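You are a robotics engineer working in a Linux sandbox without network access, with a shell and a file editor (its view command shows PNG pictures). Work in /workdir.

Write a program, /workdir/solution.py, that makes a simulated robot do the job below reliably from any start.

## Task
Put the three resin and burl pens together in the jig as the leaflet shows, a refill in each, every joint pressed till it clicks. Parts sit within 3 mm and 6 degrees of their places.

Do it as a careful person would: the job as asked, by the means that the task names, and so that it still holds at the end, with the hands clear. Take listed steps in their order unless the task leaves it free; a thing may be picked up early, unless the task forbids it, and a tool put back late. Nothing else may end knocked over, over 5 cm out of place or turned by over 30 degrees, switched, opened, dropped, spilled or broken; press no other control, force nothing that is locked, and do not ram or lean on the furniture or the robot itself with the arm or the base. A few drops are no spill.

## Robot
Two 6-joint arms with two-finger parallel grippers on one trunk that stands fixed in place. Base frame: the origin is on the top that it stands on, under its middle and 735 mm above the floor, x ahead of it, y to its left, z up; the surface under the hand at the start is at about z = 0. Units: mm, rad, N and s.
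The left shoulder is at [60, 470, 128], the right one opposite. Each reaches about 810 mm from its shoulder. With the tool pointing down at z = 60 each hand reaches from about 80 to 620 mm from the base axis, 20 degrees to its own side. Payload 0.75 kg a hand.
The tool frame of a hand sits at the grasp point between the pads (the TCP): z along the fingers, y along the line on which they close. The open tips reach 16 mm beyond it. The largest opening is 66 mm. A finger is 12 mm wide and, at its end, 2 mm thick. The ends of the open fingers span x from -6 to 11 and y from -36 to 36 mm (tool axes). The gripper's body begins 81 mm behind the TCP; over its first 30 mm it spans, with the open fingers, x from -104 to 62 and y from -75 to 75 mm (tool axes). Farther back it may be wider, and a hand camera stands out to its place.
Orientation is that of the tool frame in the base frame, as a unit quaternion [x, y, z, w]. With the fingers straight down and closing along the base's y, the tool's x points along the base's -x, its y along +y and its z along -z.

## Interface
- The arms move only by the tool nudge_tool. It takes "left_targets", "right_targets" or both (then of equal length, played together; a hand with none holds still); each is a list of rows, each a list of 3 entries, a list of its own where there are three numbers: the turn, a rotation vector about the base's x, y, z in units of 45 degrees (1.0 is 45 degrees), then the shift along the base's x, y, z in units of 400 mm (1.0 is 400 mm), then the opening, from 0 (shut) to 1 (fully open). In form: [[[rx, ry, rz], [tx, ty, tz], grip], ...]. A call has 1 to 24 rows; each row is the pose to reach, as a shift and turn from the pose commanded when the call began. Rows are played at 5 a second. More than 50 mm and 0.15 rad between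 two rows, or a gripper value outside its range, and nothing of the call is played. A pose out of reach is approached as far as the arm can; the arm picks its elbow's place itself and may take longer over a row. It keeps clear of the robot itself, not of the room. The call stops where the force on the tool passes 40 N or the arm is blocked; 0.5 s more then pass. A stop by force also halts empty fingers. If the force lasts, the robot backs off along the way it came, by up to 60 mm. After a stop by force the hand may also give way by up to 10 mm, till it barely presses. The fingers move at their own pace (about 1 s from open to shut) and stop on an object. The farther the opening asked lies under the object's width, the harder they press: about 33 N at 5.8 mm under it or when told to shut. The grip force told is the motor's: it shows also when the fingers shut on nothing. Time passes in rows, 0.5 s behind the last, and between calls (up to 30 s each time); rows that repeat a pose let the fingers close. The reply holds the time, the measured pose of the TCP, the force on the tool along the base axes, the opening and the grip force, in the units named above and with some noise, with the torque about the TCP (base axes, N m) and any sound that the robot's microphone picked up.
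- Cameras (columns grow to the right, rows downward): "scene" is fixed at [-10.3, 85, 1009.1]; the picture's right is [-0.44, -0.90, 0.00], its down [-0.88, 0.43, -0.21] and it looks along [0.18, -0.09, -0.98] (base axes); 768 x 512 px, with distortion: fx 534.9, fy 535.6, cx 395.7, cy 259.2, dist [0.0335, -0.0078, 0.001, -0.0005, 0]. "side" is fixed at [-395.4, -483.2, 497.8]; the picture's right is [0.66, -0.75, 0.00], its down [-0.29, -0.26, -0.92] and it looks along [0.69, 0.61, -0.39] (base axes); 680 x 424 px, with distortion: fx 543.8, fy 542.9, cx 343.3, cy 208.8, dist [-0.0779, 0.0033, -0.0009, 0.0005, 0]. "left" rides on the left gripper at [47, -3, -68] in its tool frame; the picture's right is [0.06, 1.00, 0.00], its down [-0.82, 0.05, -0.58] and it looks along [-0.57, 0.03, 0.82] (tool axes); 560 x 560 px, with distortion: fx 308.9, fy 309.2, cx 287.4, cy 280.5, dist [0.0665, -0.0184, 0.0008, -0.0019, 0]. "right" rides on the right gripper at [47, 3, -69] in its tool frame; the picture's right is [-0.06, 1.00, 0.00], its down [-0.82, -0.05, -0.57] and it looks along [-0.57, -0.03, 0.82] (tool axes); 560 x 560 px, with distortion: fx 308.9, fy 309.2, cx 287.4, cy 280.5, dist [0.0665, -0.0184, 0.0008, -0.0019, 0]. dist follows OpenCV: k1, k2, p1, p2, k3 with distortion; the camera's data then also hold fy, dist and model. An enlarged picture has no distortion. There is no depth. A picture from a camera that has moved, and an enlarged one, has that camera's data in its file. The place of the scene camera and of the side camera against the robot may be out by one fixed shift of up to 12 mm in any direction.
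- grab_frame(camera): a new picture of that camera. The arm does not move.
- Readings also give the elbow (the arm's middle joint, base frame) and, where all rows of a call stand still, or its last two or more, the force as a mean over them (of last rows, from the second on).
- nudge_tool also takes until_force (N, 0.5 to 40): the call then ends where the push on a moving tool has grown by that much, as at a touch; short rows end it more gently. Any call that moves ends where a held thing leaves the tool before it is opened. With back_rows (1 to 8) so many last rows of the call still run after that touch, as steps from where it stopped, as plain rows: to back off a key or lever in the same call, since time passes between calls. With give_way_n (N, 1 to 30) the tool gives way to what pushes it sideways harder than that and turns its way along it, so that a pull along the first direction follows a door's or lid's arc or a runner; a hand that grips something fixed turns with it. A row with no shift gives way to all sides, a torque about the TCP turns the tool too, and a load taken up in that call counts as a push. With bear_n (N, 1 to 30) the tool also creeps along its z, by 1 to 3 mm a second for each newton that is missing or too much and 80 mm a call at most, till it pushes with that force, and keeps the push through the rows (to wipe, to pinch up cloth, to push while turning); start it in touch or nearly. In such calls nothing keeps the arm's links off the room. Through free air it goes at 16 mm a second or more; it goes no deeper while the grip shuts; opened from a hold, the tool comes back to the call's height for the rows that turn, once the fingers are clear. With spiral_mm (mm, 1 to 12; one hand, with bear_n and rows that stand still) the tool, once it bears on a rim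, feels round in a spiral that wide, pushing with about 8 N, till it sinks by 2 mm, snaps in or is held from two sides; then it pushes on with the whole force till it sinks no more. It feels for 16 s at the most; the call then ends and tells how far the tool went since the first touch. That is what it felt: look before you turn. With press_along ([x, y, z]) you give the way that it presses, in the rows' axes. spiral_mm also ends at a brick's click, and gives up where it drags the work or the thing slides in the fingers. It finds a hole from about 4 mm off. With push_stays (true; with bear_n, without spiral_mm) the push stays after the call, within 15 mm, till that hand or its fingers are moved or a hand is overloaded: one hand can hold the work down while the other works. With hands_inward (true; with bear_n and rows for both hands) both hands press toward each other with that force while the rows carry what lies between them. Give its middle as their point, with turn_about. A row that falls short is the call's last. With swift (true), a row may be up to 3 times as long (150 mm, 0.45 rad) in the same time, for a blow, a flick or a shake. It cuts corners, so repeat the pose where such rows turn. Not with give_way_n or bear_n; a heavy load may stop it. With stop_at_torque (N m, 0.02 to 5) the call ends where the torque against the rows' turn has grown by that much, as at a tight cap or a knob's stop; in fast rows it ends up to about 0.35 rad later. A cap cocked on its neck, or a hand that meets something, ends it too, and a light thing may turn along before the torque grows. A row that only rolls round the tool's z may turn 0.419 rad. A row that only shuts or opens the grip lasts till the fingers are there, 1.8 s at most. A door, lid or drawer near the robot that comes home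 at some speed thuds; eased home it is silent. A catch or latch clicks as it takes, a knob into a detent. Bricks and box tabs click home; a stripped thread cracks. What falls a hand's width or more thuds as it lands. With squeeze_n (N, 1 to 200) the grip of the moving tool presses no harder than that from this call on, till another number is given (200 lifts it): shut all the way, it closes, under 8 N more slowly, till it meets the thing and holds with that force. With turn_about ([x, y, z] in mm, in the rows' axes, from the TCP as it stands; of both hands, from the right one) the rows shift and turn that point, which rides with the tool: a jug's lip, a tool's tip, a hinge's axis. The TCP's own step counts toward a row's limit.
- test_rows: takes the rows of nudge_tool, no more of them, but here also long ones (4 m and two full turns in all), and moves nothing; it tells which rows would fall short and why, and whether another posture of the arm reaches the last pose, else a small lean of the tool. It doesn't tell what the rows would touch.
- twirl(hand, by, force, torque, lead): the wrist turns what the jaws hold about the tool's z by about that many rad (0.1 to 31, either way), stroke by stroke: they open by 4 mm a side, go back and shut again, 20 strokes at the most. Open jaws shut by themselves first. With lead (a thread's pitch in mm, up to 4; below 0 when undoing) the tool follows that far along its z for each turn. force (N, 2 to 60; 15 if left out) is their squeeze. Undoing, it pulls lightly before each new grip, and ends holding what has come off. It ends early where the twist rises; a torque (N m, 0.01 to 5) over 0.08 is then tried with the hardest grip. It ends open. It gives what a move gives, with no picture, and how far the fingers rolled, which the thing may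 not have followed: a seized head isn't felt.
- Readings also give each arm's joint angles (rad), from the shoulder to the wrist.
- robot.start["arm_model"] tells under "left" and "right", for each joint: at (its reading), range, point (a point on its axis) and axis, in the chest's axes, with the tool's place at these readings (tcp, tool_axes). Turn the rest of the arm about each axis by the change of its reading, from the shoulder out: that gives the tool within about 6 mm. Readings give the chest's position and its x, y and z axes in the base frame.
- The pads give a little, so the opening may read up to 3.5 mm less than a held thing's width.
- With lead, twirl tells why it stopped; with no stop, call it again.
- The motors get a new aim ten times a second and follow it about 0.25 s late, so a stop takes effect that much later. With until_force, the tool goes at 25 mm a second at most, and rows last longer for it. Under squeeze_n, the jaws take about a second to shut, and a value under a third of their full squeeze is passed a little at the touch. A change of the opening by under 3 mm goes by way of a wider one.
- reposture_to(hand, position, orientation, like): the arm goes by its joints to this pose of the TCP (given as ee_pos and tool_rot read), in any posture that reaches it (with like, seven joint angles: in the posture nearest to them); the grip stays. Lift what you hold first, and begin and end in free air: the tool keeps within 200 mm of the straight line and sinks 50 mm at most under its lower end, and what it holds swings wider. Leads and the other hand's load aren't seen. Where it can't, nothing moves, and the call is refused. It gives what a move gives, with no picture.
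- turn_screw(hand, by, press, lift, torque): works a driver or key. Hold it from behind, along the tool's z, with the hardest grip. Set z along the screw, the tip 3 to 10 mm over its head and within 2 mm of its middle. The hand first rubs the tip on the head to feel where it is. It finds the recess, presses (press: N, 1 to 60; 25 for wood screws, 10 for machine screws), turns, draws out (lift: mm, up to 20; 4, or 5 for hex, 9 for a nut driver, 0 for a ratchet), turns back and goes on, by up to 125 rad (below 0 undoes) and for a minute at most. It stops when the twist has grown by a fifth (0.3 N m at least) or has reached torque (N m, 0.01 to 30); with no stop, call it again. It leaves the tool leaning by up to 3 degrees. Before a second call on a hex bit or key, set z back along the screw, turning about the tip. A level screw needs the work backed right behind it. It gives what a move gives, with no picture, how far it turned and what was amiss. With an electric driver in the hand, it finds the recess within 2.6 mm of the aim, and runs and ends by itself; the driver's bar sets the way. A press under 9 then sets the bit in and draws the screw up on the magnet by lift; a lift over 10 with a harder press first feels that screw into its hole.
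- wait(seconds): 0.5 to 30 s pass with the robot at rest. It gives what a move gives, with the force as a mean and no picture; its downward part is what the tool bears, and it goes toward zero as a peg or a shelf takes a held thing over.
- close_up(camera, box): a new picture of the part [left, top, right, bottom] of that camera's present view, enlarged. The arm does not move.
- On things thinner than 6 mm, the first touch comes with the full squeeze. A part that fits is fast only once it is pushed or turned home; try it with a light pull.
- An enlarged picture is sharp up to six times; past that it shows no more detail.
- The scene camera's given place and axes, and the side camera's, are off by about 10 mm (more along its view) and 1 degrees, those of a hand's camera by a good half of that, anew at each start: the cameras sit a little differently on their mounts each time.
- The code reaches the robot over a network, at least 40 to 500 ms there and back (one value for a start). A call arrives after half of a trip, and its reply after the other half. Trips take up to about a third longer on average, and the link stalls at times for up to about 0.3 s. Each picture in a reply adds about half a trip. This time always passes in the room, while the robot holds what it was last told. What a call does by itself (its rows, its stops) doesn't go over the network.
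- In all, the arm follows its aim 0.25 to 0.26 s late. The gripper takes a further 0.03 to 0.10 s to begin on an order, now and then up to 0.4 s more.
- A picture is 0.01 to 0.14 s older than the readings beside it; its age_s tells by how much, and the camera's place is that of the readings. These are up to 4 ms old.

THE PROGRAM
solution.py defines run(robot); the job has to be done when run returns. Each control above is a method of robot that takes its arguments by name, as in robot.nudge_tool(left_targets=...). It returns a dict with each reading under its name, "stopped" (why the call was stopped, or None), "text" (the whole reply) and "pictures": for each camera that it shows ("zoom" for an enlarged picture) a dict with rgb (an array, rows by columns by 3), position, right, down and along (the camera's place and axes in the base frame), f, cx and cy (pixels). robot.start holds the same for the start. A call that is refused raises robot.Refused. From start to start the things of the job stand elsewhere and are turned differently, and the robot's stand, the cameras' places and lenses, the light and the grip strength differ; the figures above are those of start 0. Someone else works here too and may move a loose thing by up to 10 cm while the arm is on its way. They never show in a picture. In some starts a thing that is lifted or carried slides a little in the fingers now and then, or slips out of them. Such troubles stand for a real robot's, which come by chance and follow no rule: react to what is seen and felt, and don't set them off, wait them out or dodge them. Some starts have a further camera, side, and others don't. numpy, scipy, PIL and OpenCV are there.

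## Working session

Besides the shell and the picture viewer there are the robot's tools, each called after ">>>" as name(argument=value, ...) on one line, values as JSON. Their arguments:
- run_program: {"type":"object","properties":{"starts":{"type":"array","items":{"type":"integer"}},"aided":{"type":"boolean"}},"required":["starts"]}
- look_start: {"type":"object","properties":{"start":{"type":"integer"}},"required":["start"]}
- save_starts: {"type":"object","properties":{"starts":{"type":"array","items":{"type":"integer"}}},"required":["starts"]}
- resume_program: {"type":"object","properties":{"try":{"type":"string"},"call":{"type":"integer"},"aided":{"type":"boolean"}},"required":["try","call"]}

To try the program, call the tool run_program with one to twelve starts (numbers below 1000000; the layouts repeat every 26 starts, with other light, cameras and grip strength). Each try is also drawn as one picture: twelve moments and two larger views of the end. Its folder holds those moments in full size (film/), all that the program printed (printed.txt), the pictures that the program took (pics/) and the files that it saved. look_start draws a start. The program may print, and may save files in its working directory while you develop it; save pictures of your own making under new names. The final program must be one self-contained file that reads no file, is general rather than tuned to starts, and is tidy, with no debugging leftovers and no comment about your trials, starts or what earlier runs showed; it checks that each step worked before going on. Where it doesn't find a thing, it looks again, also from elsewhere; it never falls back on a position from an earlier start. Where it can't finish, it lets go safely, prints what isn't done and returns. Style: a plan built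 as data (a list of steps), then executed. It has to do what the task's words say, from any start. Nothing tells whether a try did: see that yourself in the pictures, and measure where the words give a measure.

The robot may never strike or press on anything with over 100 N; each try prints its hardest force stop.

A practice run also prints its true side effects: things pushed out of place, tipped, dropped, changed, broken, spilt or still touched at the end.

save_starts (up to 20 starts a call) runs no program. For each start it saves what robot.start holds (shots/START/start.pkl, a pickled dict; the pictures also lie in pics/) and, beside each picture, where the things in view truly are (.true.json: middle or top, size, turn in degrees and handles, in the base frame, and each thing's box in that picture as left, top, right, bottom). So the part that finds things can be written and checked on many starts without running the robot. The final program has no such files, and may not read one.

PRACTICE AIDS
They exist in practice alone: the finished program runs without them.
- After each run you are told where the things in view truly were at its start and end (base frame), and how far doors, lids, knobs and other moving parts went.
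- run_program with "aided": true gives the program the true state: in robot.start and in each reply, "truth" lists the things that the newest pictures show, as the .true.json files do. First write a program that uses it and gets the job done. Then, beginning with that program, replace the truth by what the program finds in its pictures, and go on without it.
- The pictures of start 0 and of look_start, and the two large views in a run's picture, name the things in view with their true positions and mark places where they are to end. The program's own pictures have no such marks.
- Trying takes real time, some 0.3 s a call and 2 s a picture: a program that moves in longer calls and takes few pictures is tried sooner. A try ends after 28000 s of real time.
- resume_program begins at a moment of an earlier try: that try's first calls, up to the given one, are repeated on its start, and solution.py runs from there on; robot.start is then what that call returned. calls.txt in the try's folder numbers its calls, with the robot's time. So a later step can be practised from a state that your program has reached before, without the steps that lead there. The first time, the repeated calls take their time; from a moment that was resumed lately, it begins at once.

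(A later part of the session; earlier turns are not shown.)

View /workdir/view/a.png

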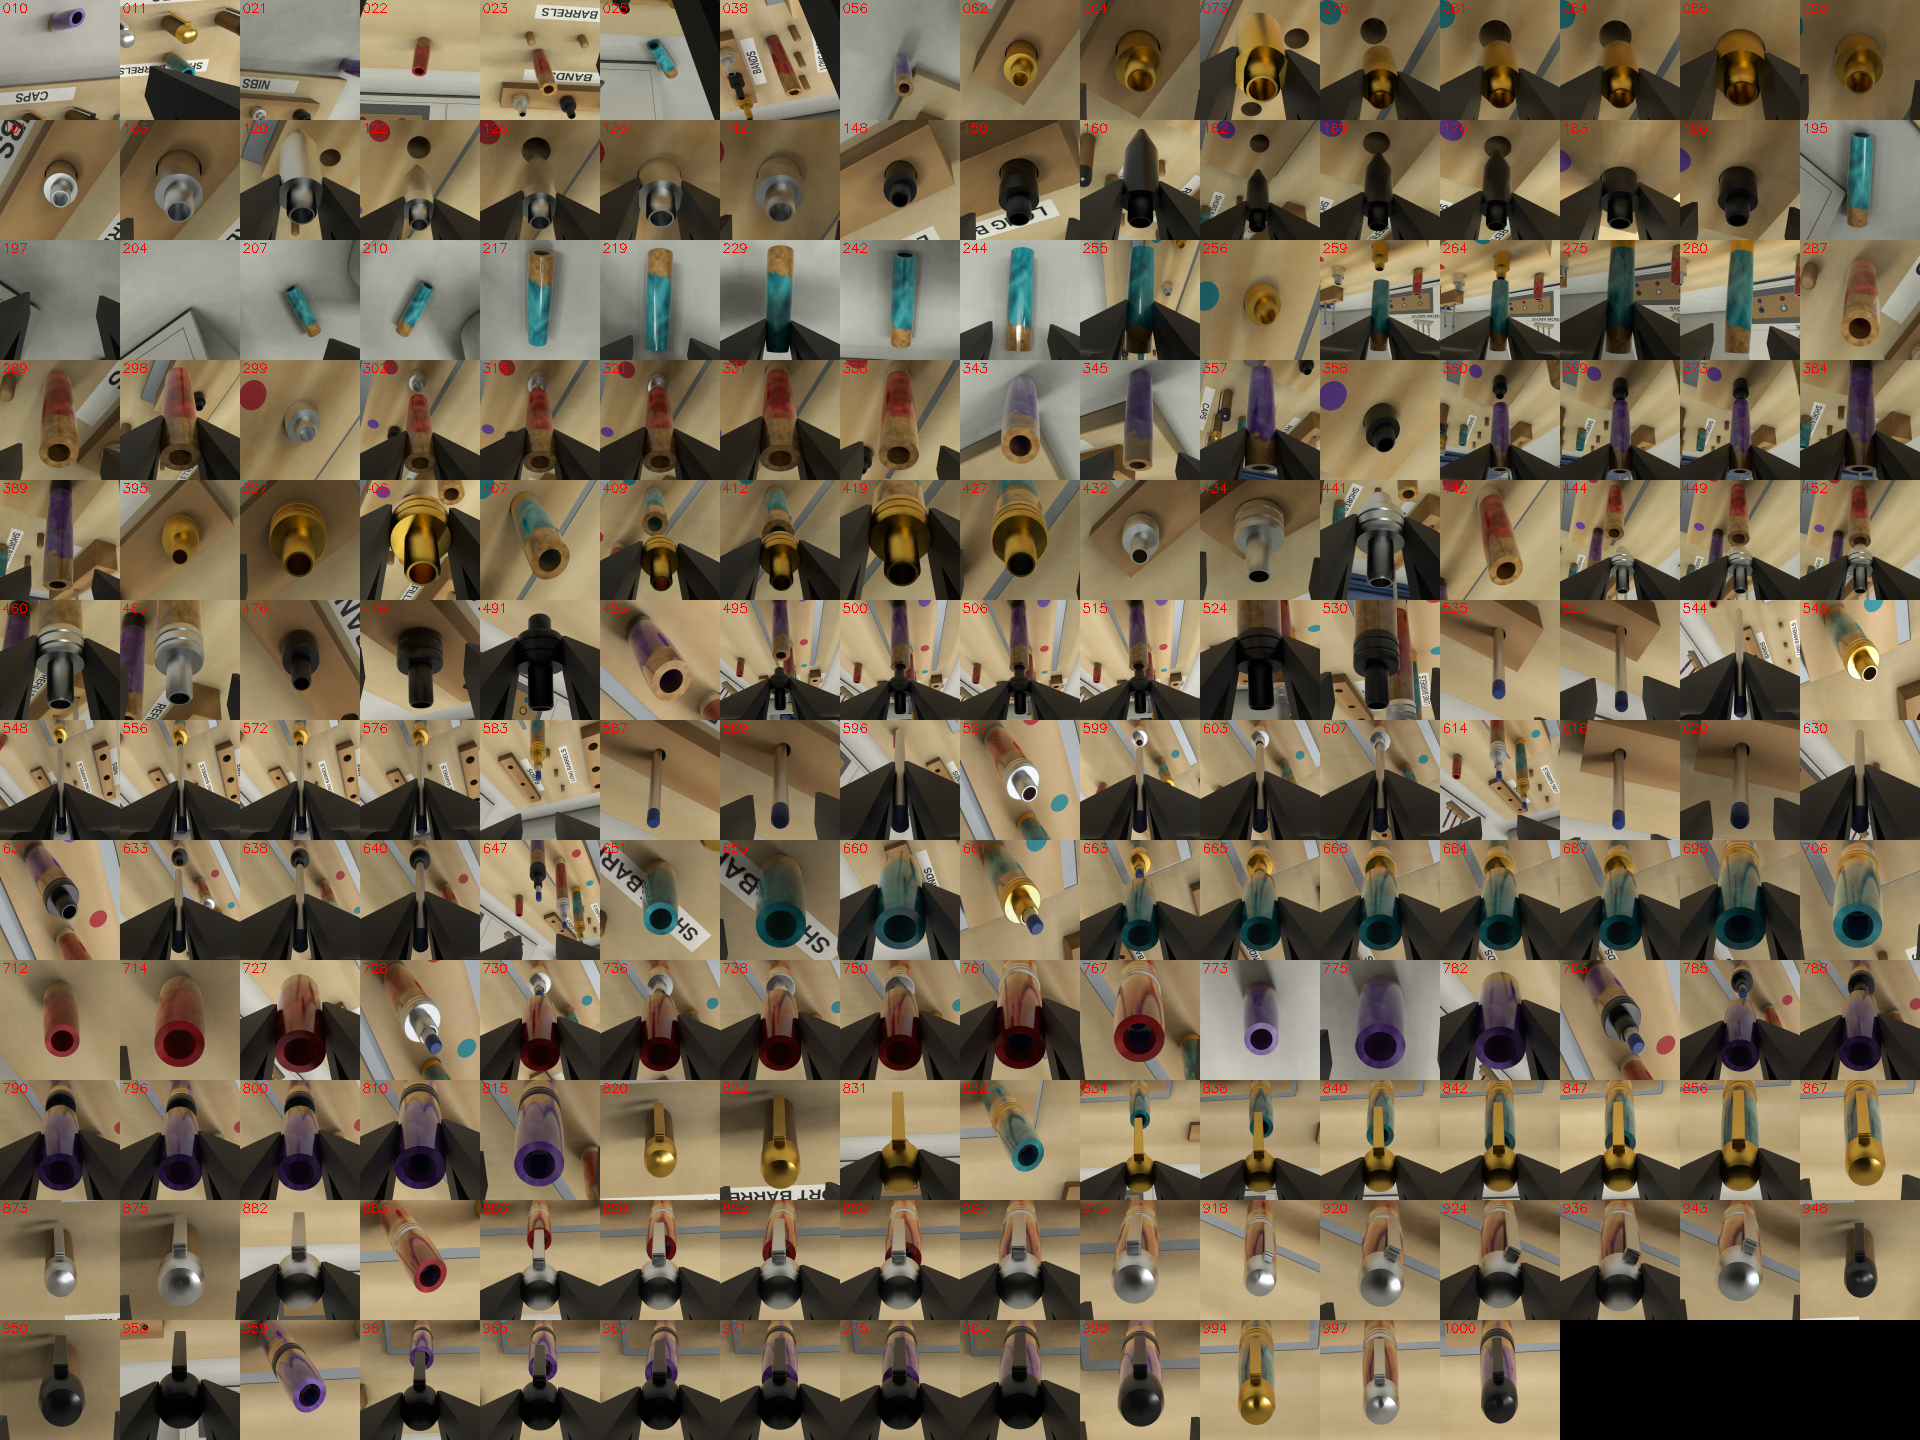

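View /workdir/view/b.png

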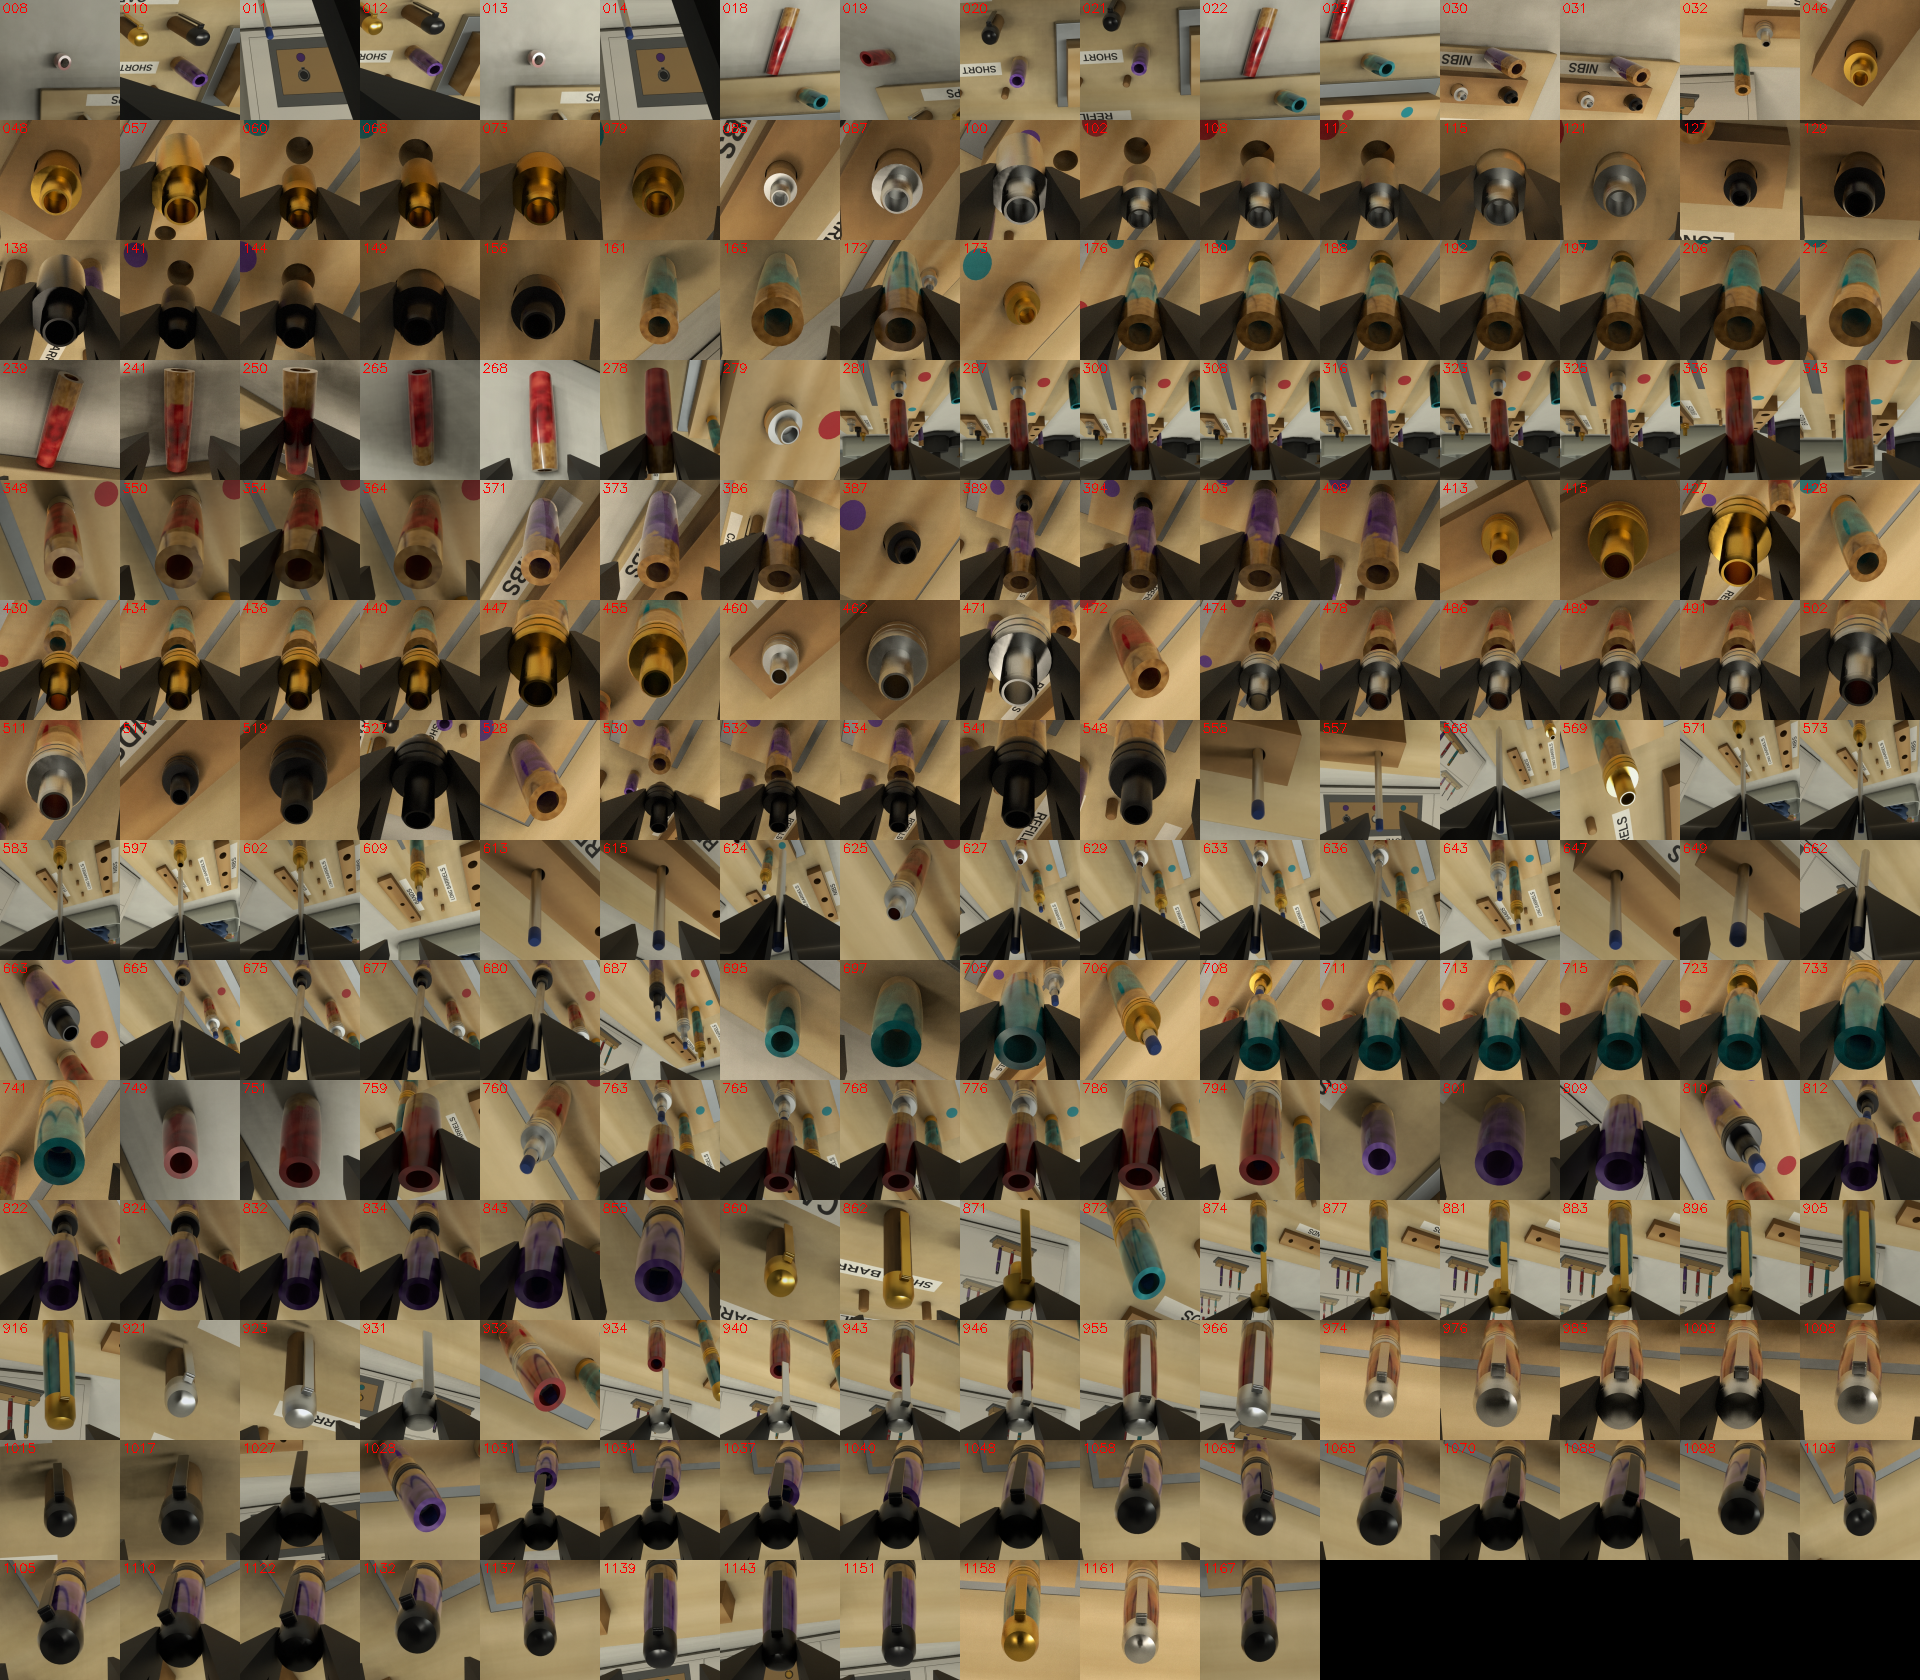

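>>> run_program(starts=[95,96,97,98,99,100,104,105,107,108,153,154])

```text
start 95: the program ran to its end; ended at 1820 s after 954 calls; force stops 0; side effects: none; picture: runs/061_start95/film.png
truly, at the start (base frame, mm): gold nib middle [217.0, 185.0, 41.0], turned -90.0 degrees; ink refill middle [363.0, -136.0, 71.0], turned -90.0 degrees; silver nib middle [217.0, 237.0, 41.0], turned -90.0 degrees; ink refill middle [364.0, -188.0, 71.0], turned -90.0 degrees; black nib middle [217.0, 289.0, 41.0], turned -90.0 degrees; ink refill middle [364.0, -239.0, 71.0], turned -90.0 degrees; long teal barrel middle [171.0, 335.0, 29.0], turned -64.0 degrees; gold band middle [363.0, 289.0, 38.0], turned -90.0 degrees; short teal barrel middle [213.0, -329.0, 21.0], turned 176.0 degrees; gold clip cap middle [215.0, -187.0, 46.0], turned -90.0 degrees; long red barrel middle [421.0, 92.0, 47.0], turned 27.0 degrees; silver band middle [363.0, 185.0, 38.0], turned -90.0 degrees; short red barrel middle [147.0, 146.0, 21.0], turned 37.0 degrees; silver clip cap middle [215.0, -239.0, 46.0], turned -90.0 degrees; long purple barrel middle [371.0, 77.0, 47.0], turned 114.0 degrees; black band middle [363.0, 237.0, 38.0], turned -90.0 degrees
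truly, at the end (base frame, mm): gold nib middle [271.0, 86.0, 49.0], turned -93.0 degrees; ink refill middle [271.0, 86.0, 111.0], turned -43.0 degrees; silver nib middle [271.0, 25.0, 49.0], turned -101.0 degrees; ink refill middle [271.0, 24.0, 111.0], turned -64.0 degrees; black nib middle [271.0, -37.0, 49.0], turned -120.0 degrees; ink refill middle [271.0, -38.0, 111.0], turned -49.0 degrees; long teal barrel middle [271.0, 86.0, 91.0], turned -67.0 degrees; gold band middle [271.0, 86.0, 129.0], turned -133.0 degrees; short teal barrel middle [271.0, 86.0, 152.0], turned -136.0 degrees; gold clip cap middle [269.0, 86.0, 165.0], turned -89.0 degrees; long red barrel middle [271.0, 25.0, 91.0], turned -5.0 degrees; silver band middle [271.0, 24.0, 129.0], turned -116.0 degrees; short red barrel middle [271.0, 24.0, 152.0], turned 52.0 degrees; silver clip cap middle [269.0, 25.0, 165.0], turned -90.0 degrees; long purple barrel middle [271.0, -37.0, 91.0], turned 90.0 degrees; black band middle [271.0, -38.0, 129.0], turned -114.0 degrees
All three pens are done.

start 96: the program ran to its end; ended at 1346 s after 776 calls; force stops 0; side effects: none; picture: runs/061_start96/film.png
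truly, at the start (base frame, mm): gold nib middle [217.0, -65.0, 41.0], turned -90.0 degrees; ink refill middle [362.0, -386.0, 71.0], turned -90.0 degrees; silver nib middle [217.0, -13.0, 41.0], turned -90.0 degrees; ink refill middle [364.0, -438.0, 71.0], turned -90.0 degrees; black nib middle [217.0, 39.0, 41.0], turned -90.0 degrees; ink refill middle [364.0, -489.0, 71.0], turned -90.0 degrees; long teal barrel middle [148.0, -130.0, 7.0], turned -90.0 degrees; gold band middle [363.0, 39.0, 38.0], turned -90.0 degrees; short teal barrel middle [355.0, -199.0, 39.0], turned 75.0 degrees; gold clip cap middle [215.0, -437.0, 46.0], turned -90.0 degrees; long red barrel middle [401.0, -148.0, 47.0], turned 86.0 degrees; silver band middle [363.0, -65.0, 38.0], turned -90.0 degrees; short red barrel middle [377.0, -251.0, 39.0], turned 109.0 degrees; silver clip cap middle [215.0, -489.0, 46.0], turned -90.0 degrees; long purple barrel middle [360.0, -356.0, 47.0], turned -88.0 degrees; black band middle [363.0, -13.0, 38.0], turned -90.0 degrees
truly, at the end (base frame, mm): gold nib middle [271.0, -163.0, 49.0], turned -92.0 degrees; ink refill middle [270.0, -164.0, 111.0], turned -41.0 degrees; silver nib middle [272.0, -225.0, 49.0], turned -117.0 degrees; ink refill middle [271.0, -226.0, 111.0], turned -40.0 degrees; black nib middle [271.0, -287.0, 49.0], turned -124.0 degrees; ink refill middle [270.0, -288.0, 111.0], turned -49.0 degrees; long teal barrel middle [271.0, -163.0, 91.0], turned 96.0 degrees; gold band middle [271.0, -163.0, 129.0], turned -95.0 degrees; short teal barrel middle [271.0, -164.0, 152.0], turned 106.0 degrees; gold clip cap middle [269.0, -164.0, 164.0], turned -90.0 degrees; long red barrel middle [271.0, -225.0, 91.0],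 turned 90.0 degrees; silver band middle [271.0, -226.0, 129.0], turned -86.0 degrees; short red barrel middle [271.0, -226.0, 152.0], turned 127.0 degrees; silver clip cap middle [269.0, -226.0, 164.0], turned -90.0 degrees; long purple barrel middle [270.0, -287.0, 91.0], turned -161.0 degrees; black band middle [270.0, -287.0, 129.0], turned -119.0 degrees
All three pens are done.

start 97: the program ran to its end; ended at 1555 s after 782 calls; force stops 0; side effects: none; picture: runs/061_start97/film.png
truly, at the start (base frame, mm): gold nib middle [217.0, 35.0, 41.0], turned -90.0 degrees; ink refill middle [363.0, -286.0, 71.0], turned -90.0 degrees; silver nib middle [217.0, 87.0, 41.0], turned -90.0 degrees; ink refill middle [364.0, -337.0, 71.0], turned -90.0 degrees; black nib middle [217.0, 139.0, 41.0], turned -90.0 degrees; ink refill middle [364.0, -389.0, 71.0], turned -90.0 degrees; long teal barrel middle [403.0, 83.0, 47.0], turned 63.0 degrees; gold band middle [363.0, 139.0, 38.0], turned -90.0 degrees; short teal barrel middle [366.0, -431.0, 39.0], turned 134.0 degrees; gold clip cap middle [215.0, -337.0, 46.0], turned -90.0 degrees; long red barrel middle [353.0, -23.0, 47.0], turned 89.0 degrees; silver band middle [363.0, 35.0, 38.0], turned -90.0 degrees; short red barrel middle [168.0, -242.0, 21.0], turned 0.0 degrees; silver clip cap middle [215.0, -389.0, 46.0], turned -90.0 degrees; long purple barrel middle [423.0, -95.0, 47.0], turned 104.0 degrees; black band middle [363.0, 87.0, 38.0], turned -90.0 degrees
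truly, at the end (base frame, mm): gold nib middle [271.0, -61.0, 49.0], turned -99.0 degrees; ink refill middle [271.0, -62.0, 111.0], turned -63.0 degrees; silver nib middle [272.0, -124.0, 49.0], turned -103.0 degrees; ink refill middle [272.0, -124.0, 111.0], turned -47.0 degrees; black nib middle [272.0, -185.0, 49.0], turned -102.0 degrees; ink refill middle [272.0, -186.0, 111.0], turned -52.0 degrees; long teal barrel middle [271.0, -62.0, 91.0], turned 44.0 degrees; gold band middle [271.0, -62.0, 129.0], turned -110.0 degrees; short teal barrel middle [271.0, -62.0, 152.0], turned 127.0 degrees; gold clip cap middle [269.0, -62.0, 164.0], turned -90.0 degrees; long red barrel middle [272.0, -124.0, 91.0], turned 83.0 degrees; silver band middle [271.0, -124.0, 129.0], turned -95.0 degrees; short red barrel middle [271.0, -124.0, 152.0], turned 61.0 degrees; silver clip cap middle [270.0, -124.0, 164.0], turned -89.0 degrees; long purple barrel middle [271.0, -186.0, 91.0], turned 114.0 degrees; black band middle [271.0, -186.0, 129.0], turned -104.0 degrees
All three pens are done.

start 98: the program ran to its end; ended at 1338 s after 722 calls; force stops 0; side effects: none; picture: runs/061_start98/film.png
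truly, at the start (base frame, mm): gold nib middle [217.0, -115.0, 41.0], turned -90.0 degrees; ink refill middle [363.0, -436.0, 71.0], turned -90.0 degrees; silver nib middle [217.0, -63.0, 41.0], turned -90.0 degrees; ink refill middle [364.0, -488.0, 71.0], turned -90.0 degrees; black nib middle [217.0, -11.0, 41.0], turned -90.0 degrees; ink refill middle [365.0, -539.0, 71.0], turned -90.0 degrees; long teal barrel middle [161.0, -160.0, 29.0], turned 64.0 degrees; gold band middle [363.0, -11.0, 38.0], turned -90.0 degrees; short teal barrel middle [190.0, -259.0, 39.0], turned -179.0 degrees; gold clip cap middle [215.0, -487.0, 46.0], turned -90.0 degrees; long red barrel middle [229.0, 29.0, 47.0], turned -131.0 degrees; silver band middle [363.0, -115.0, 38.0], turned -90.0 degrees; short red barrel middle [416.0, -152.0, 39.0], turned 177.0 degrees; silver clip cap middle [215.0, -539.0, 46.0], turned -90.0 degrees; long purple barrel middle [170.0, -77.0, 29.0], turned 66.0 degrees; black band middle [363.0, -63.0, 38.0], turned -90.0 degrees
truly, at the end (base frame, mm): gold nib middle [271.0, -213.0, 49.0], turned -100.0 degrees; ink refill middle [271.0, -214.0, 111.0], turned -37.0 degrees; silver nib middle [271.0, -275.0, 49.0], turned -122.0 degrees; ink refill middle [270.0, -275.0, 111.0], turned -50.0 degrees; black nib middle [271.0, -337.0, 49.0], turned -138.0 degrees; ink refill middle [270.0, -337.0, 111.0], turned -46.0 degrees; long teal barrel middle [271.0, -213.0, 91.0], turned 38.0 degrees; gold band middle [271.0, -214.0, 129.0], turned -105.0 degrees; short teal barrel middle [271.0, -214.0, 152.0], turned 68.0 degrees; gold clip cap middle [269.0, -214.0, 164.0], turned -90.0 degrees; long red barrel middle [271.0, -275.0, 91.0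], turned -162.0 degrees; silver band middle [270.0, -275.0, 129.0], turned -75.0 degrees; short red barrel middle [270.0, -275.0, 152.0], turned 145.0 degrees; silver clip cap middle [268.0, -275.0, 164.0], turned -90.0 degrees; long purple barrel middle [271.0, -337.0, 91.0], turned 17.0 degrees; black band middle [270.0, -337.0, 129.0], turned -124.0 degrees
All three pens are done.

start 99: the program ran to its end; ended at 1332 s after 818 calls; force stops 0; side effects: none; picture: runs/061_start99/film.png
truly, at the start (base frame, mm): gold nib middle [217.0, 35.0, 41.0], turned -90.0 degrees; ink refill middle [363.0, -286.0, 71.0], turned -90.0 degrees; silver nib middle [217.0, 87.0, 41.0], turned -90.0 degrees; ink refill middle [364.0, -338.0, 71.0], turned -90.0 degrees; black nib middle [217.0, 139.0, 41.0], turned -90.0 degrees; ink refill middle [364.0, -389.0, 71.0], turned -90.0 degrees; long teal barrel middle [252.0, 123.0, 47.0], turned -95.0 degrees; gold band middle [363.0, 139.0, 38.0], turned -90.0 degrees; short teal barrel middle [404.0, -103.0, 39.0], turned -48.0 degrees; gold clip cap middle [215.0, -337.0, 46.0], turned -90.0 degrees; long red barrel middle [265.0, 185.0, 47.0], turned 76.0 degrees; silver band middle [363.0, 35.0, 38.0], turned -90.0 degrees; short red barrel middle [127.0, -259.0, 21.0], turned -94.0 degrees; silver clip cap middle [215.0, -389.0, 46.0], turned -90.0 degrees; long purple barrel middle [250.0, 44.0, 47.0], turned -29.0 degrees; black band middle [363.0, 87.0, 38.0], turned -90.0 degrees
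truly, at the end (base frame, mm): gold nib middle [271.0, -63.0, 49.0], turned -51.0 degrees; ink refill middle [271.0, -64.0, 111.0], turned -65.0 degrees; silver nib middle [270.0, -125.0, 49.0], turned -101.0 degrees; ink refill middle [270.0, -126.0, 111.0], turned -59.0 degrees; black nib middle [271.0, -187.0, 49.0], turned -94.0 degrees; ink refill middle [271.0, -187.0, 111.0], turned -57.0 degrees; long teal barrel middle [271.0, -63.0, 91.0], turned -93.0 degrees; gold band middle [271.0, -63.0, 129.0], turned -115.0 degrees; short teal barrel middle [271.0, -63.0, 152.0], turned -34.0 degrees; gold clip cap middle [269.0, -63.0, 164.0], turned -90.0 degrees; long red barrel middle [270.0, -125.0, 91.0], turned 87.0 degrees; silver band middle [270.0, -125.0, 129.0], turned -95.0 degrees; short red barrel middle [270.0, -126.0, 152.0], turned -107.0 degrees; silver clip cap middle [268.0, -126.0, 164.0], turned -90.0 degrees; long purple barrel middle [271.0, -187.0, 91.0], turned -64.0 degrees; black band middle [271.0, -187.0, 129.0], turned -109.0 degrees
All three pens are done.

start 100: the program ran to its end; ended at 1143 s after 704 calls; force stops 0; side effects: none; picture: runs/061_start100/film.png
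truly, at the start (base frame, mm): gold nib middle [217.0, -65.0, 41.0], turned -90.0 degrees; ink refill middle [363.0, -386.0, 71.0], turned -90.0 degrees; silver nib middle [217.0, -13.0, 41.0], turned -90.0 degrees; ink refill middle [364.0, -438.0, 71.0], turned -90.0 degrees; black nib middle [217.0, 39.0, 41.0], turned -90.0 degrees; ink refill middle [364.0, -489.0, 71.0], turned -90.0 degrees; long teal barrel middle [282.0, 69.0, 47.0], turned -90.0 degrees; gold band middle [363.0, 39.0, 38.0], turned -90.0 degrees; short teal barrel middle [421.0, -296.0, 39.0], turned 178.0 degrees; gold clip cap middle [215.0, -437.0, 46.0], turned -90.0 degrees; long red barrel middle [396.0, -258.0, 47.0], turned 53.0 degrees; silver band middle [363.0, -65.0, 38.0], turned -90.0 degrees; short red barrel middle [359.0, -321.0, 39.0], turned 9.0 degrees; silver clip cap middle [215.0, -489.0, 46.0], turned -90.0 degrees; long purple barrel middle [150.0, -268.0, 7.0], turned -93.0 degrees; black band middle [363.0, -13.0, 38.0], turned -90.0 degrees
truly, at the end (base frame, mm): gold nib middle [271.0, -163.0, 49.0], turned -117.0 degrees; ink refill middle [271.0, -164.0, 111.0], turned -57.0 degrees; silver nib middle [271.0, -225.0, 49.0], turned -118.0 degrees; ink refill middle [271.0, -225.0, 111.0], turned -39.0 degrees; black nib middle [271.0, -287.0, 49.0], turned -128.0 degrees; ink refill middle [271.0, -288.0, 111.0], turned -50.0 degrees; long teal barrel middle [271.0, -163.0, 91.0], turned -104.0 degrees; gold band middle [271.0, -164.0, 129.0], turned -105.0 degrees; short teal barrel middle [271.0, -164.0, 152.0], turned -177.0 degrees; gold clip cap middle [269.0, -164.0, 164.0], turned -90.0 degrees; long red barrel middle [271.0, -225.0, 91.0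], turned 69.0 degrees; silver band middle [271.0, -225.0, 129.0], turned -105.0 degrees; short red barrel middle [271.0, -225.0, 152.0], turned 28.0 degrees; silver clip cap middle [269.0, -225.0, 164.0], turned -90.0 degrees; long purple barrel middle [271.0, -287.0, 91.0], turned 128.0 degrees; black band middle [271.0, -288.0, 129.0], turned -114.0 degrees
All three pens are done.

start 104: the program ran to its end; ended at 1310 s after 809 calls; force stops 0; side effects: none; picture: runs/061_start104/film.png
truly, at the start (base frame, mm): gold nib middle [217.0, 185.0, 41.0], turned -90.0 degrees; ink refill middle [363.0, -136.0, 71.0], turned -90.0 degrees; silver nib middle [217.0, 237.0, 41.0], turned -90.0 degrees; ink refill middle [364.0, -188.0, 71.0], turned -90.0 degrees; black nib middle [217.0, 289.0, 41.0], turned -90.0 degrees; ink refill middle [364.0, -239.0, 71.0], turned -90.0 degrees; long teal barrel middle [118.0, 171.0, 29.0], turned -33.0 degrees; gold band middle [363.0, 289.0, 38.0], turned -90.0 degrees; short teal barrel middle [410.0, -177.0, 39.0], turned 100.0 degrees; gold clip cap middle [215.0, -187.0, 46.0], turned -90.0 degrees; long red barrel middle [422.0, 290.0, 47.0], turned 25.0 degrees; silver band middle [363.0, 185.0, 38.0], turned -90.0 degrees; short red barrel middle [279.0, -313.0, 21.0], turned 137.0 degrees; silver clip cap middle [215.0, -239.0, 46.0], turned -90.0 degrees; long purple barrel middle [167.0, 58.0, 29.0], turned -35.0 degrees; black band middle [363.0, 237.0, 38.0], turned -90.0 degrees
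truly, at the end (base frame, mm): gold nib middle [271.0, 87.0, 49.0], turned -96.0 degrees; ink refill middle [270.0, 87.0, 111.0], turned -88.0 degrees; silver nib middle [271.0, 25.0, 49.0], turned -102.0 degrees; ink refill middle [271.0, 25.0, 111.0], turned -65.0 degrees; black nib middle [271.0, -37.0, 49.0], turned -116.0 degrees; ink refill middle [270.0, -37.0, 111.0], turned -76.0 degrees; long teal barrel middle [271.0, 87.0, 91.0], turned -25.0 degrees; gold band middle [271.0, 87.0, 129.0], turned -126.0 degrees; short teal barrel middle [270.0, 87.0, 152.0], turned 139.0 degrees; gold clip cap middle [269.0, 87.0, 165.0], turned -89.0 degrees; long red barrel middle [271.0, 25.0, 91.0], turned -15.0 degrees; silver band middle [271.0, 25.0, 129.0], turned -116.0 degrees; short red barrel middle [271.0, 25.0, 152.0], turned 146.0 degrees; silver clip cap middle [269.0, 25.0, 164.0], turned -88.0 degrees; long purple barrel middle [271.0, -37.0, 91.0], turned -51.0 degrees; black band middle [271.0, -37.0, 129.0], turned -116.0 degrees
All three pens are done.

start 105: the program ran to its end; ended at 1701 s after 925 calls; force stops 0; side effects: none; picture: runs/061_start105/film.png
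truly, at the start (base frame, mm): gold nib middle [217.0, -15.0, 41.0], turned -90.0 degrees; ink refill middle [363.0, -336.0, 71.0], turned -90.0 degrees; silver nib middle [217.0, 37.0, 41.0], turned -90.0 degrees; ink refill middle [364.0, -388.0, 71.0], turned -90.0 degrees; black nib middle [217.0, 89.0, 41.0], turned -90.0 degrees; ink refill middle [364.0, -439.0, 71.0], turned -90.0 degrees; long teal barrel middle [361.0, -237.0, 47.0], turned -101.0 degrees; gold band middle [363.0, 89.0, 38.0], turned -90.0 degrees; short teal barrel middle [185.0, -415.0, 39.0], turned -96.0 degrees; gold clip cap middle [215.0, -387.0, 46.0], turned -90.0 degrees; long red barrel middle [427.0, 114.0, 47.0], turned 81.0 degrees; silver band middle [363.0, -15.0, 38.0], turned -90.0 degrees; short red barrel middle [400.0, -71.0, 39.0], turned 71.0 degrees; silver clip cap middle [215.0, -439.0, 46.0], turned -90.0 degrees; long purple barrel middle [379.0, 162.0, 29.0], turned -177.0 degrees; black band middle [363.0, 37.0, 38.0], turned -90.0 degrees
truly, at the end (base frame, mm): gold nib middle [271.0, -113.0, 49.0], turned -114.0 degrees; ink refill middle [271.0, -113.0, 111.0], turned -48.0 degrees; silver nib middle [271.0, -175.0, 49.0], turned -115.0 degrees; ink refill middle [271.0, -175.0, 111.0], turned -56.0 degrees; black nib middle [271.0, -237.0, 49.0], turned -115.0 degrees; ink refill middle [365.0, -439.0, 71.0], turned -90.0 degrees; long teal barrel middle [271.0, -113.0, 91.0], turned -97.0 degrees; gold band middle [271.0, -113.0, 129.0], turned -96.0 degrees; short teal barrel middle [271.0, -113.0, 152.0], turned -51.0 degrees; gold clip cap middle [269.0, -114.0, 164.0], turned -89.0 degrees; long red barrel middle [271.0, -175.0, 91.0],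 turned 52.0 degrees; silver band middle [271.0, -175.0, 129.0], turned -107.0 degrees; short red barrel middle [271.0, -175.0, 152.0], turned 72.0 degrees; silver clip cap middle [269.0, -175.0, 164.0], turned -89.0 degrees; long purple barrel middle [271.0, -237.0, 91.0], turned -151.0 degrees; black band middle [271.0, -237.0, 129.0], turned -109.0 degrees
Not done: the purple pen, from its refill on (there is no way to take it).

start 107: the program ran to its end; ended at 1818 s after 1164 calls; force stops 0; side effects: none; picture: runs/061_start107/film.png
truly, at the start (base frame, mm): gold nib middle [217.0, 185.0, 41.0], turned -90.0 degrees; ink refill middle [363.0, -136.0, 71.0], turned -90.0 degrees; silver nib middle [217.0, 237.0, 41.0], turned -90.0 degrees; ink refill middle [364.0, -188.0, 71.0], turned -90.0 degrees; black nib middle [217.0, 289.0, 41.0], turned -90.0 degrees; ink refill middle [364.0, -239.0, 71.0], turned -90.0 degrees; long teal barrel middle [362.0, -45.0, 47.0], turned 9.0 degrees; gold band middle [363.0, 289.0, 38.0], turned -90.0 degrees; short teal barrel middle [220.0, -317.0, 7.0], turned -12.0 degrees; gold clip cap middle [215.0, -187.0, 46.0], turned -90.0 degrees; long red barrel middle [417.0, 189.0, 47.0], turned 124.0 degrees; silver band middle [363.0, 185.0, 38.0], turned -90.0 degrees; short red barrel middle [152.0, -209.0, 21.0], turned -82.0 degrees; silver clip cap middle [215.0, -239.0, 46.0], turned -90.0 degrees; long purple barrel middle [297.0, 375.0, 7.0], turned 0.0 degrees; black band middle [363.0, 237.0, 38.0], turned -90.0 degrees
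truly, at the end (base frame, mm): gold nib middle [271.0, 87.0, 49.0], turned -97.0 degrees; ink refill middle [271.0, 87.0, 111.0], turned -47.0 degrees; silver nib middle [271.0, 25.0, 49.0], turned -103.0 degrees; ink refill middle [271.0, 25.0, 111.0], turned -62.0 degrees; black nib middle [271.0, -37.0, 49.0], turned -116.0 degrees; ink refill middle [270.0, -37.0, 111.0], turned -67.0 degrees; long teal barrel middle [271.0, 87.0, 91.0], turned 2.0 degrees; gold band middle [271.0, 87.0, 129.0], turned -136.0 degrees; short teal barrel middle [271.0, 87.0, 152.0], turned 111.0 degrees; gold clip cap middle [269.0, 86.0, 164.0], turned -90.0 degrees; long red barrel middle [271.0, 25.0, 91.0], turned 97.0 degrees; silver band middle [271.0, 25.0, 129.0], turned -104.0 degrees; short red barrel middle [271.0, 25.0, 152.0], turned -86.0 degrees; silver clip cap middle [269.0, 25.0, 164.0], turned -88.0 degrees; long purple barrel middle [271.0, -37.0, 91.0], turned -142.0 degrees; black band middle [271.0, -37.0, 129.0], turned -139.0 degrees
All three pens are done.

start 108: the program ran to its end; ended at 1297 s after 834 calls; force stops 0; side effects: none; picture: runs/061_start108/film.png
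truly, at the start (base frame, mm): gold nib middle [217.0, -15.0, 41.0], turned -90.0 degrees; ink refill middle [362.0, -336.0, 71.0], turned -90.0 degrees; silver nib middle [217.0, 37.0, 41.0], turned -90.0 degrees; ink refill middle [364.0, -388.0, 71.0], turned -90.0 degrees; black nib middle [217.0, 89.0, 41.0], turned -90.0 degrees; ink refill middle [364.0, -439.0, 71.0], turned -90.0 degrees; long teal barrel middle [159.0, -182.0, 29.0], turned 84.0 degrees; gold band middle [363.0, 89.0, 38.0], turned -90.0 degrees; short teal barrel middle [293.0, -364.0, 39.0], turned -96.0 degrees; gold clip cap middle [215.0, -387.0, 46.0], turned -90.0 degrees; long red barrel middle [264.0, 165.0, 29.0], turned 77.0 degrees; silver band middle [363.0, -15.0, 38.0], turned -90.0 degrees; short red barrel middle [144.0, -266.0, 21.0], turned 45.0 degrees; silver clip cap middle [215.0, -439.0, 46.0], turned -90.0 degrees; long purple barrel middle [360.0, -176.0, 47.0], turned 2.0 degrees; black band middle [363.0, 37.0, 38.0], turned -90.0 degrees
truly, at the end (base frame, mm): gold nib middle [271.0, -114.0, 49.0], turned -104.0 degrees; ink refill middle [271.0, -114.0, 111.0], turned -60.0 degrees; silver nib middle [271.0, -175.0, 49.0], turned -118.0 degrees; ink refill middle [271.0, -175.0, 111.0], turned -59.0 degrees; black nib middle [271.0, -237.0, 49.0], turned -115.0 degrees; ink refill middle [270.0, -237.0, 111.0], turned -40.0 degrees; long teal barrel middle [271.0, -114.0, 91.0], turned 71.0 degrees; gold band middle [271.0, -114.0, 129.0], turned -97.0 degrees; short teal barrel middle [271.0, -114.0, 152.0], turned -81.0 degrees; gold clip cap middle [269.0, -114.0, 165.0], turned -91.0 degrees; long red barrel middle [271.0, -175.0, 91.0], turned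 70.0 degrees; silver band middle [271.0, -175.0, 129.0], turned -113.0 degrees; short red barrel middle [271.0, -175.0, 152.0], turned 25.0 degrees; silver clip cap middle [269.0, -176.0, 164.0], turned -90.0 degrees; long purple barrel middle [270.0, -237.0, 91.0], turned 8.0 degrees; black band middle [270.0, -237.0, 129.0], turned -109.0 degrees
All three pens are done.

start 153: the program ran to its end; ended at 1732 s after 927 calls; force stops 0; side effects: none; picture: runs/061_start153/film.png
truly, at the start (base frame, mm): gold nib middle [217.0, 185.0, 41.0], turned -90.0 degrees; ink refill middle [363.0, -136.0, 71.0], turned -90.0 degrees; silver nib middle [217.0, 237.0, 41.0], turned -90.0 degrees; ink refill middle [364.0, -187.0, 71.0], turned -90.0 degrees; black nib middle [217.0, 289.0, 41.0], turned -90.0 degrees; ink refill middle [364.0, -239.0, 71.0], turned -90.0 degrees; long teal barrel middle [338.0, 320.0, 47.0], turned -155.0 degrees; gold band middle [363.0, 289.0, 38.0], turned -90.0 degrees; short teal barrel middle [284.0, -285.0, 39.0], turned -94.0 degrees; gold clip cap middle [215.0, -187.0, 46.0], turned -90.0 degrees; long red barrel middle [159.0, 328.0, 29.0], turned -35.0 degrees; silver band middle [363.0, 185.0, 38.0], turned -90.0 degrees; short red barrel middle [161.0, -234.0, 21.0], turned 108.0 degrees; silver clip cap middle [215.0, -239.0, 46.0], turned -90.0 degrees; long purple barrel middle [191.0, -84.0, 47.0], turned -118.0 degrees; black band middle [363.0, 237.0, 38.0], turned -90.0 degrees
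truly, at the end (base frame, mm): gold nib middle [271.0, 87.0, 49.0], turned -78.0 degrees; ink refill middle [271.0, 86.0, 111.0], turned -29.0 degrees; silver nib middle [271.0, 25.0, 49.0], turned -105.0 degrees; ink refill middle [270.0, 25.0, 111.0], turned -68.0 degrees; black nib middle [271.0, -37.0, 49.0], turned -119.0 degrees; ink refill middle [271.0, -37.0, 111.0], turned -68.0 degrees; long teal barrel middle [271.0, 86.0, 91.0], turned -166.0 degrees; gold band middle [271.0, 86.0, 129.0], turned -134.0 degrees; short teal barrel middle [271.0, 86.0, 152.0], turned -89.0 degrees; gold clip cap middle [269.0, 86.0, 165.0], turned -87.0 degrees; long red barrel middle [271.0, 25.0, 91.0], turned -40.0 degrees; silver band middle [271.0, 25.0, 129.0], turned -119.0 degrees; short red barrel middle [270.0, 25.0, 152.0], turned 141.0 degrees; silver clip cap middle [269.0, 24.0, 164.0], turned -87.0 degrees; long purple barrel middle [271.0, -37.0, 91.0], turned -128.0 degrees; black band middle [271.0, -37.0, 129.0], turned -137.0 degrees
All three pens are done.

start 154: the program ran to its end; ended at 1249 s after 1020 calls; force stops 0; side effects: none; picture: runs/061_start154/film.png
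truly, at the start (base frame, mm): gold nib middle [217.0, -115.0, 41.0], turned -90.0 degrees; ink refill middle [363.0, -436.0, 71.0], turned -90.0 degrees; silver nib middle [217.0, -63.0, 41.0], turned -90.0 degrees; ink refill middle [364.0, -488.0, 71.0], turned -90.0 degrees; black nib middle [217.0, -11.0, 41.0], turned -90.0 degrees; ink refill middle [365.0, -539.0, 71.0], turned -90.0 degrees; long teal barrel middle [150.0, -316.0, 7.0], turned -92.0 degrees; gold band middle [363.0, -11.0, 38.0], turned -90.0 degrees; short teal barrel middle [280.0, -407.0, 39.0], turned 109.0 degrees; gold clip cap middle [215.0, -487.0, 46.0], turned -90.0 degrees; long red barrel middle [140.0, -66.0, 29.0], turned -10.0 degrees; silver band middle [363.0, -115.0, 38.0], turned -90.0 degrees; short red barrel middle [418.0, -314.0, 39.0], turned -64.0 degrees; silver clip cap middle [215.0, -539.0, 46.0], turned -90.0 degrees; long purple barrel middle [142.0, 10.0, 29.0], turned 85.0 degrees; black band middle [363.0, -63.0, 38.0], turned -90.0 degrees
truly, at the end (base frame, mm): gold nib middle [271.0, -213.0, 49.0], turned -100.0 degrees; ink refill middle [271.0, -213.0, 111.0], turned -33.0 degrees; silver nib middle [271.0, -275.0, 49.0], turned -107.0 degrees; ink refill middle [271.0, -276.0, 111.0], turned -25.0 degrees; black nib middle [271.0, -336.0, 49.0], turned -136.0 degrees; ink refill middle [271.0, -336.0, 111.0], turned -46.0 degrees; long teal barrel middle [271.0, -213.0, 91.0], turned 52.0 degrees; gold band middle [271.0, -213.0, 129.0], turned -109.0 degrees; short teal barrel middle [271.0, -213.0, 152.0], turned -171.0 degrees; gold clip cap middle [269.0, -214.0, 164.0], turned -90.0 degrees; long red barrel middle [271.0, -275.0, 91.0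], turned -42.0 degrees; silver band middle [270.0, -275.0, 129.0], turned -93.0 degrees; short red barrel middle [270.0, -276.0, 152.0], turned -36.0 degrees; silver clip cap middle [268.0, -276.0, 164.0], turned -90.0 degrees; long purple barrel middle [271.0, -336.0, 91.0], turned 64.0 degrees; black band middle [271.0, -336.0, 129.0], turned -105.0 degrees
All three pens are done.
```

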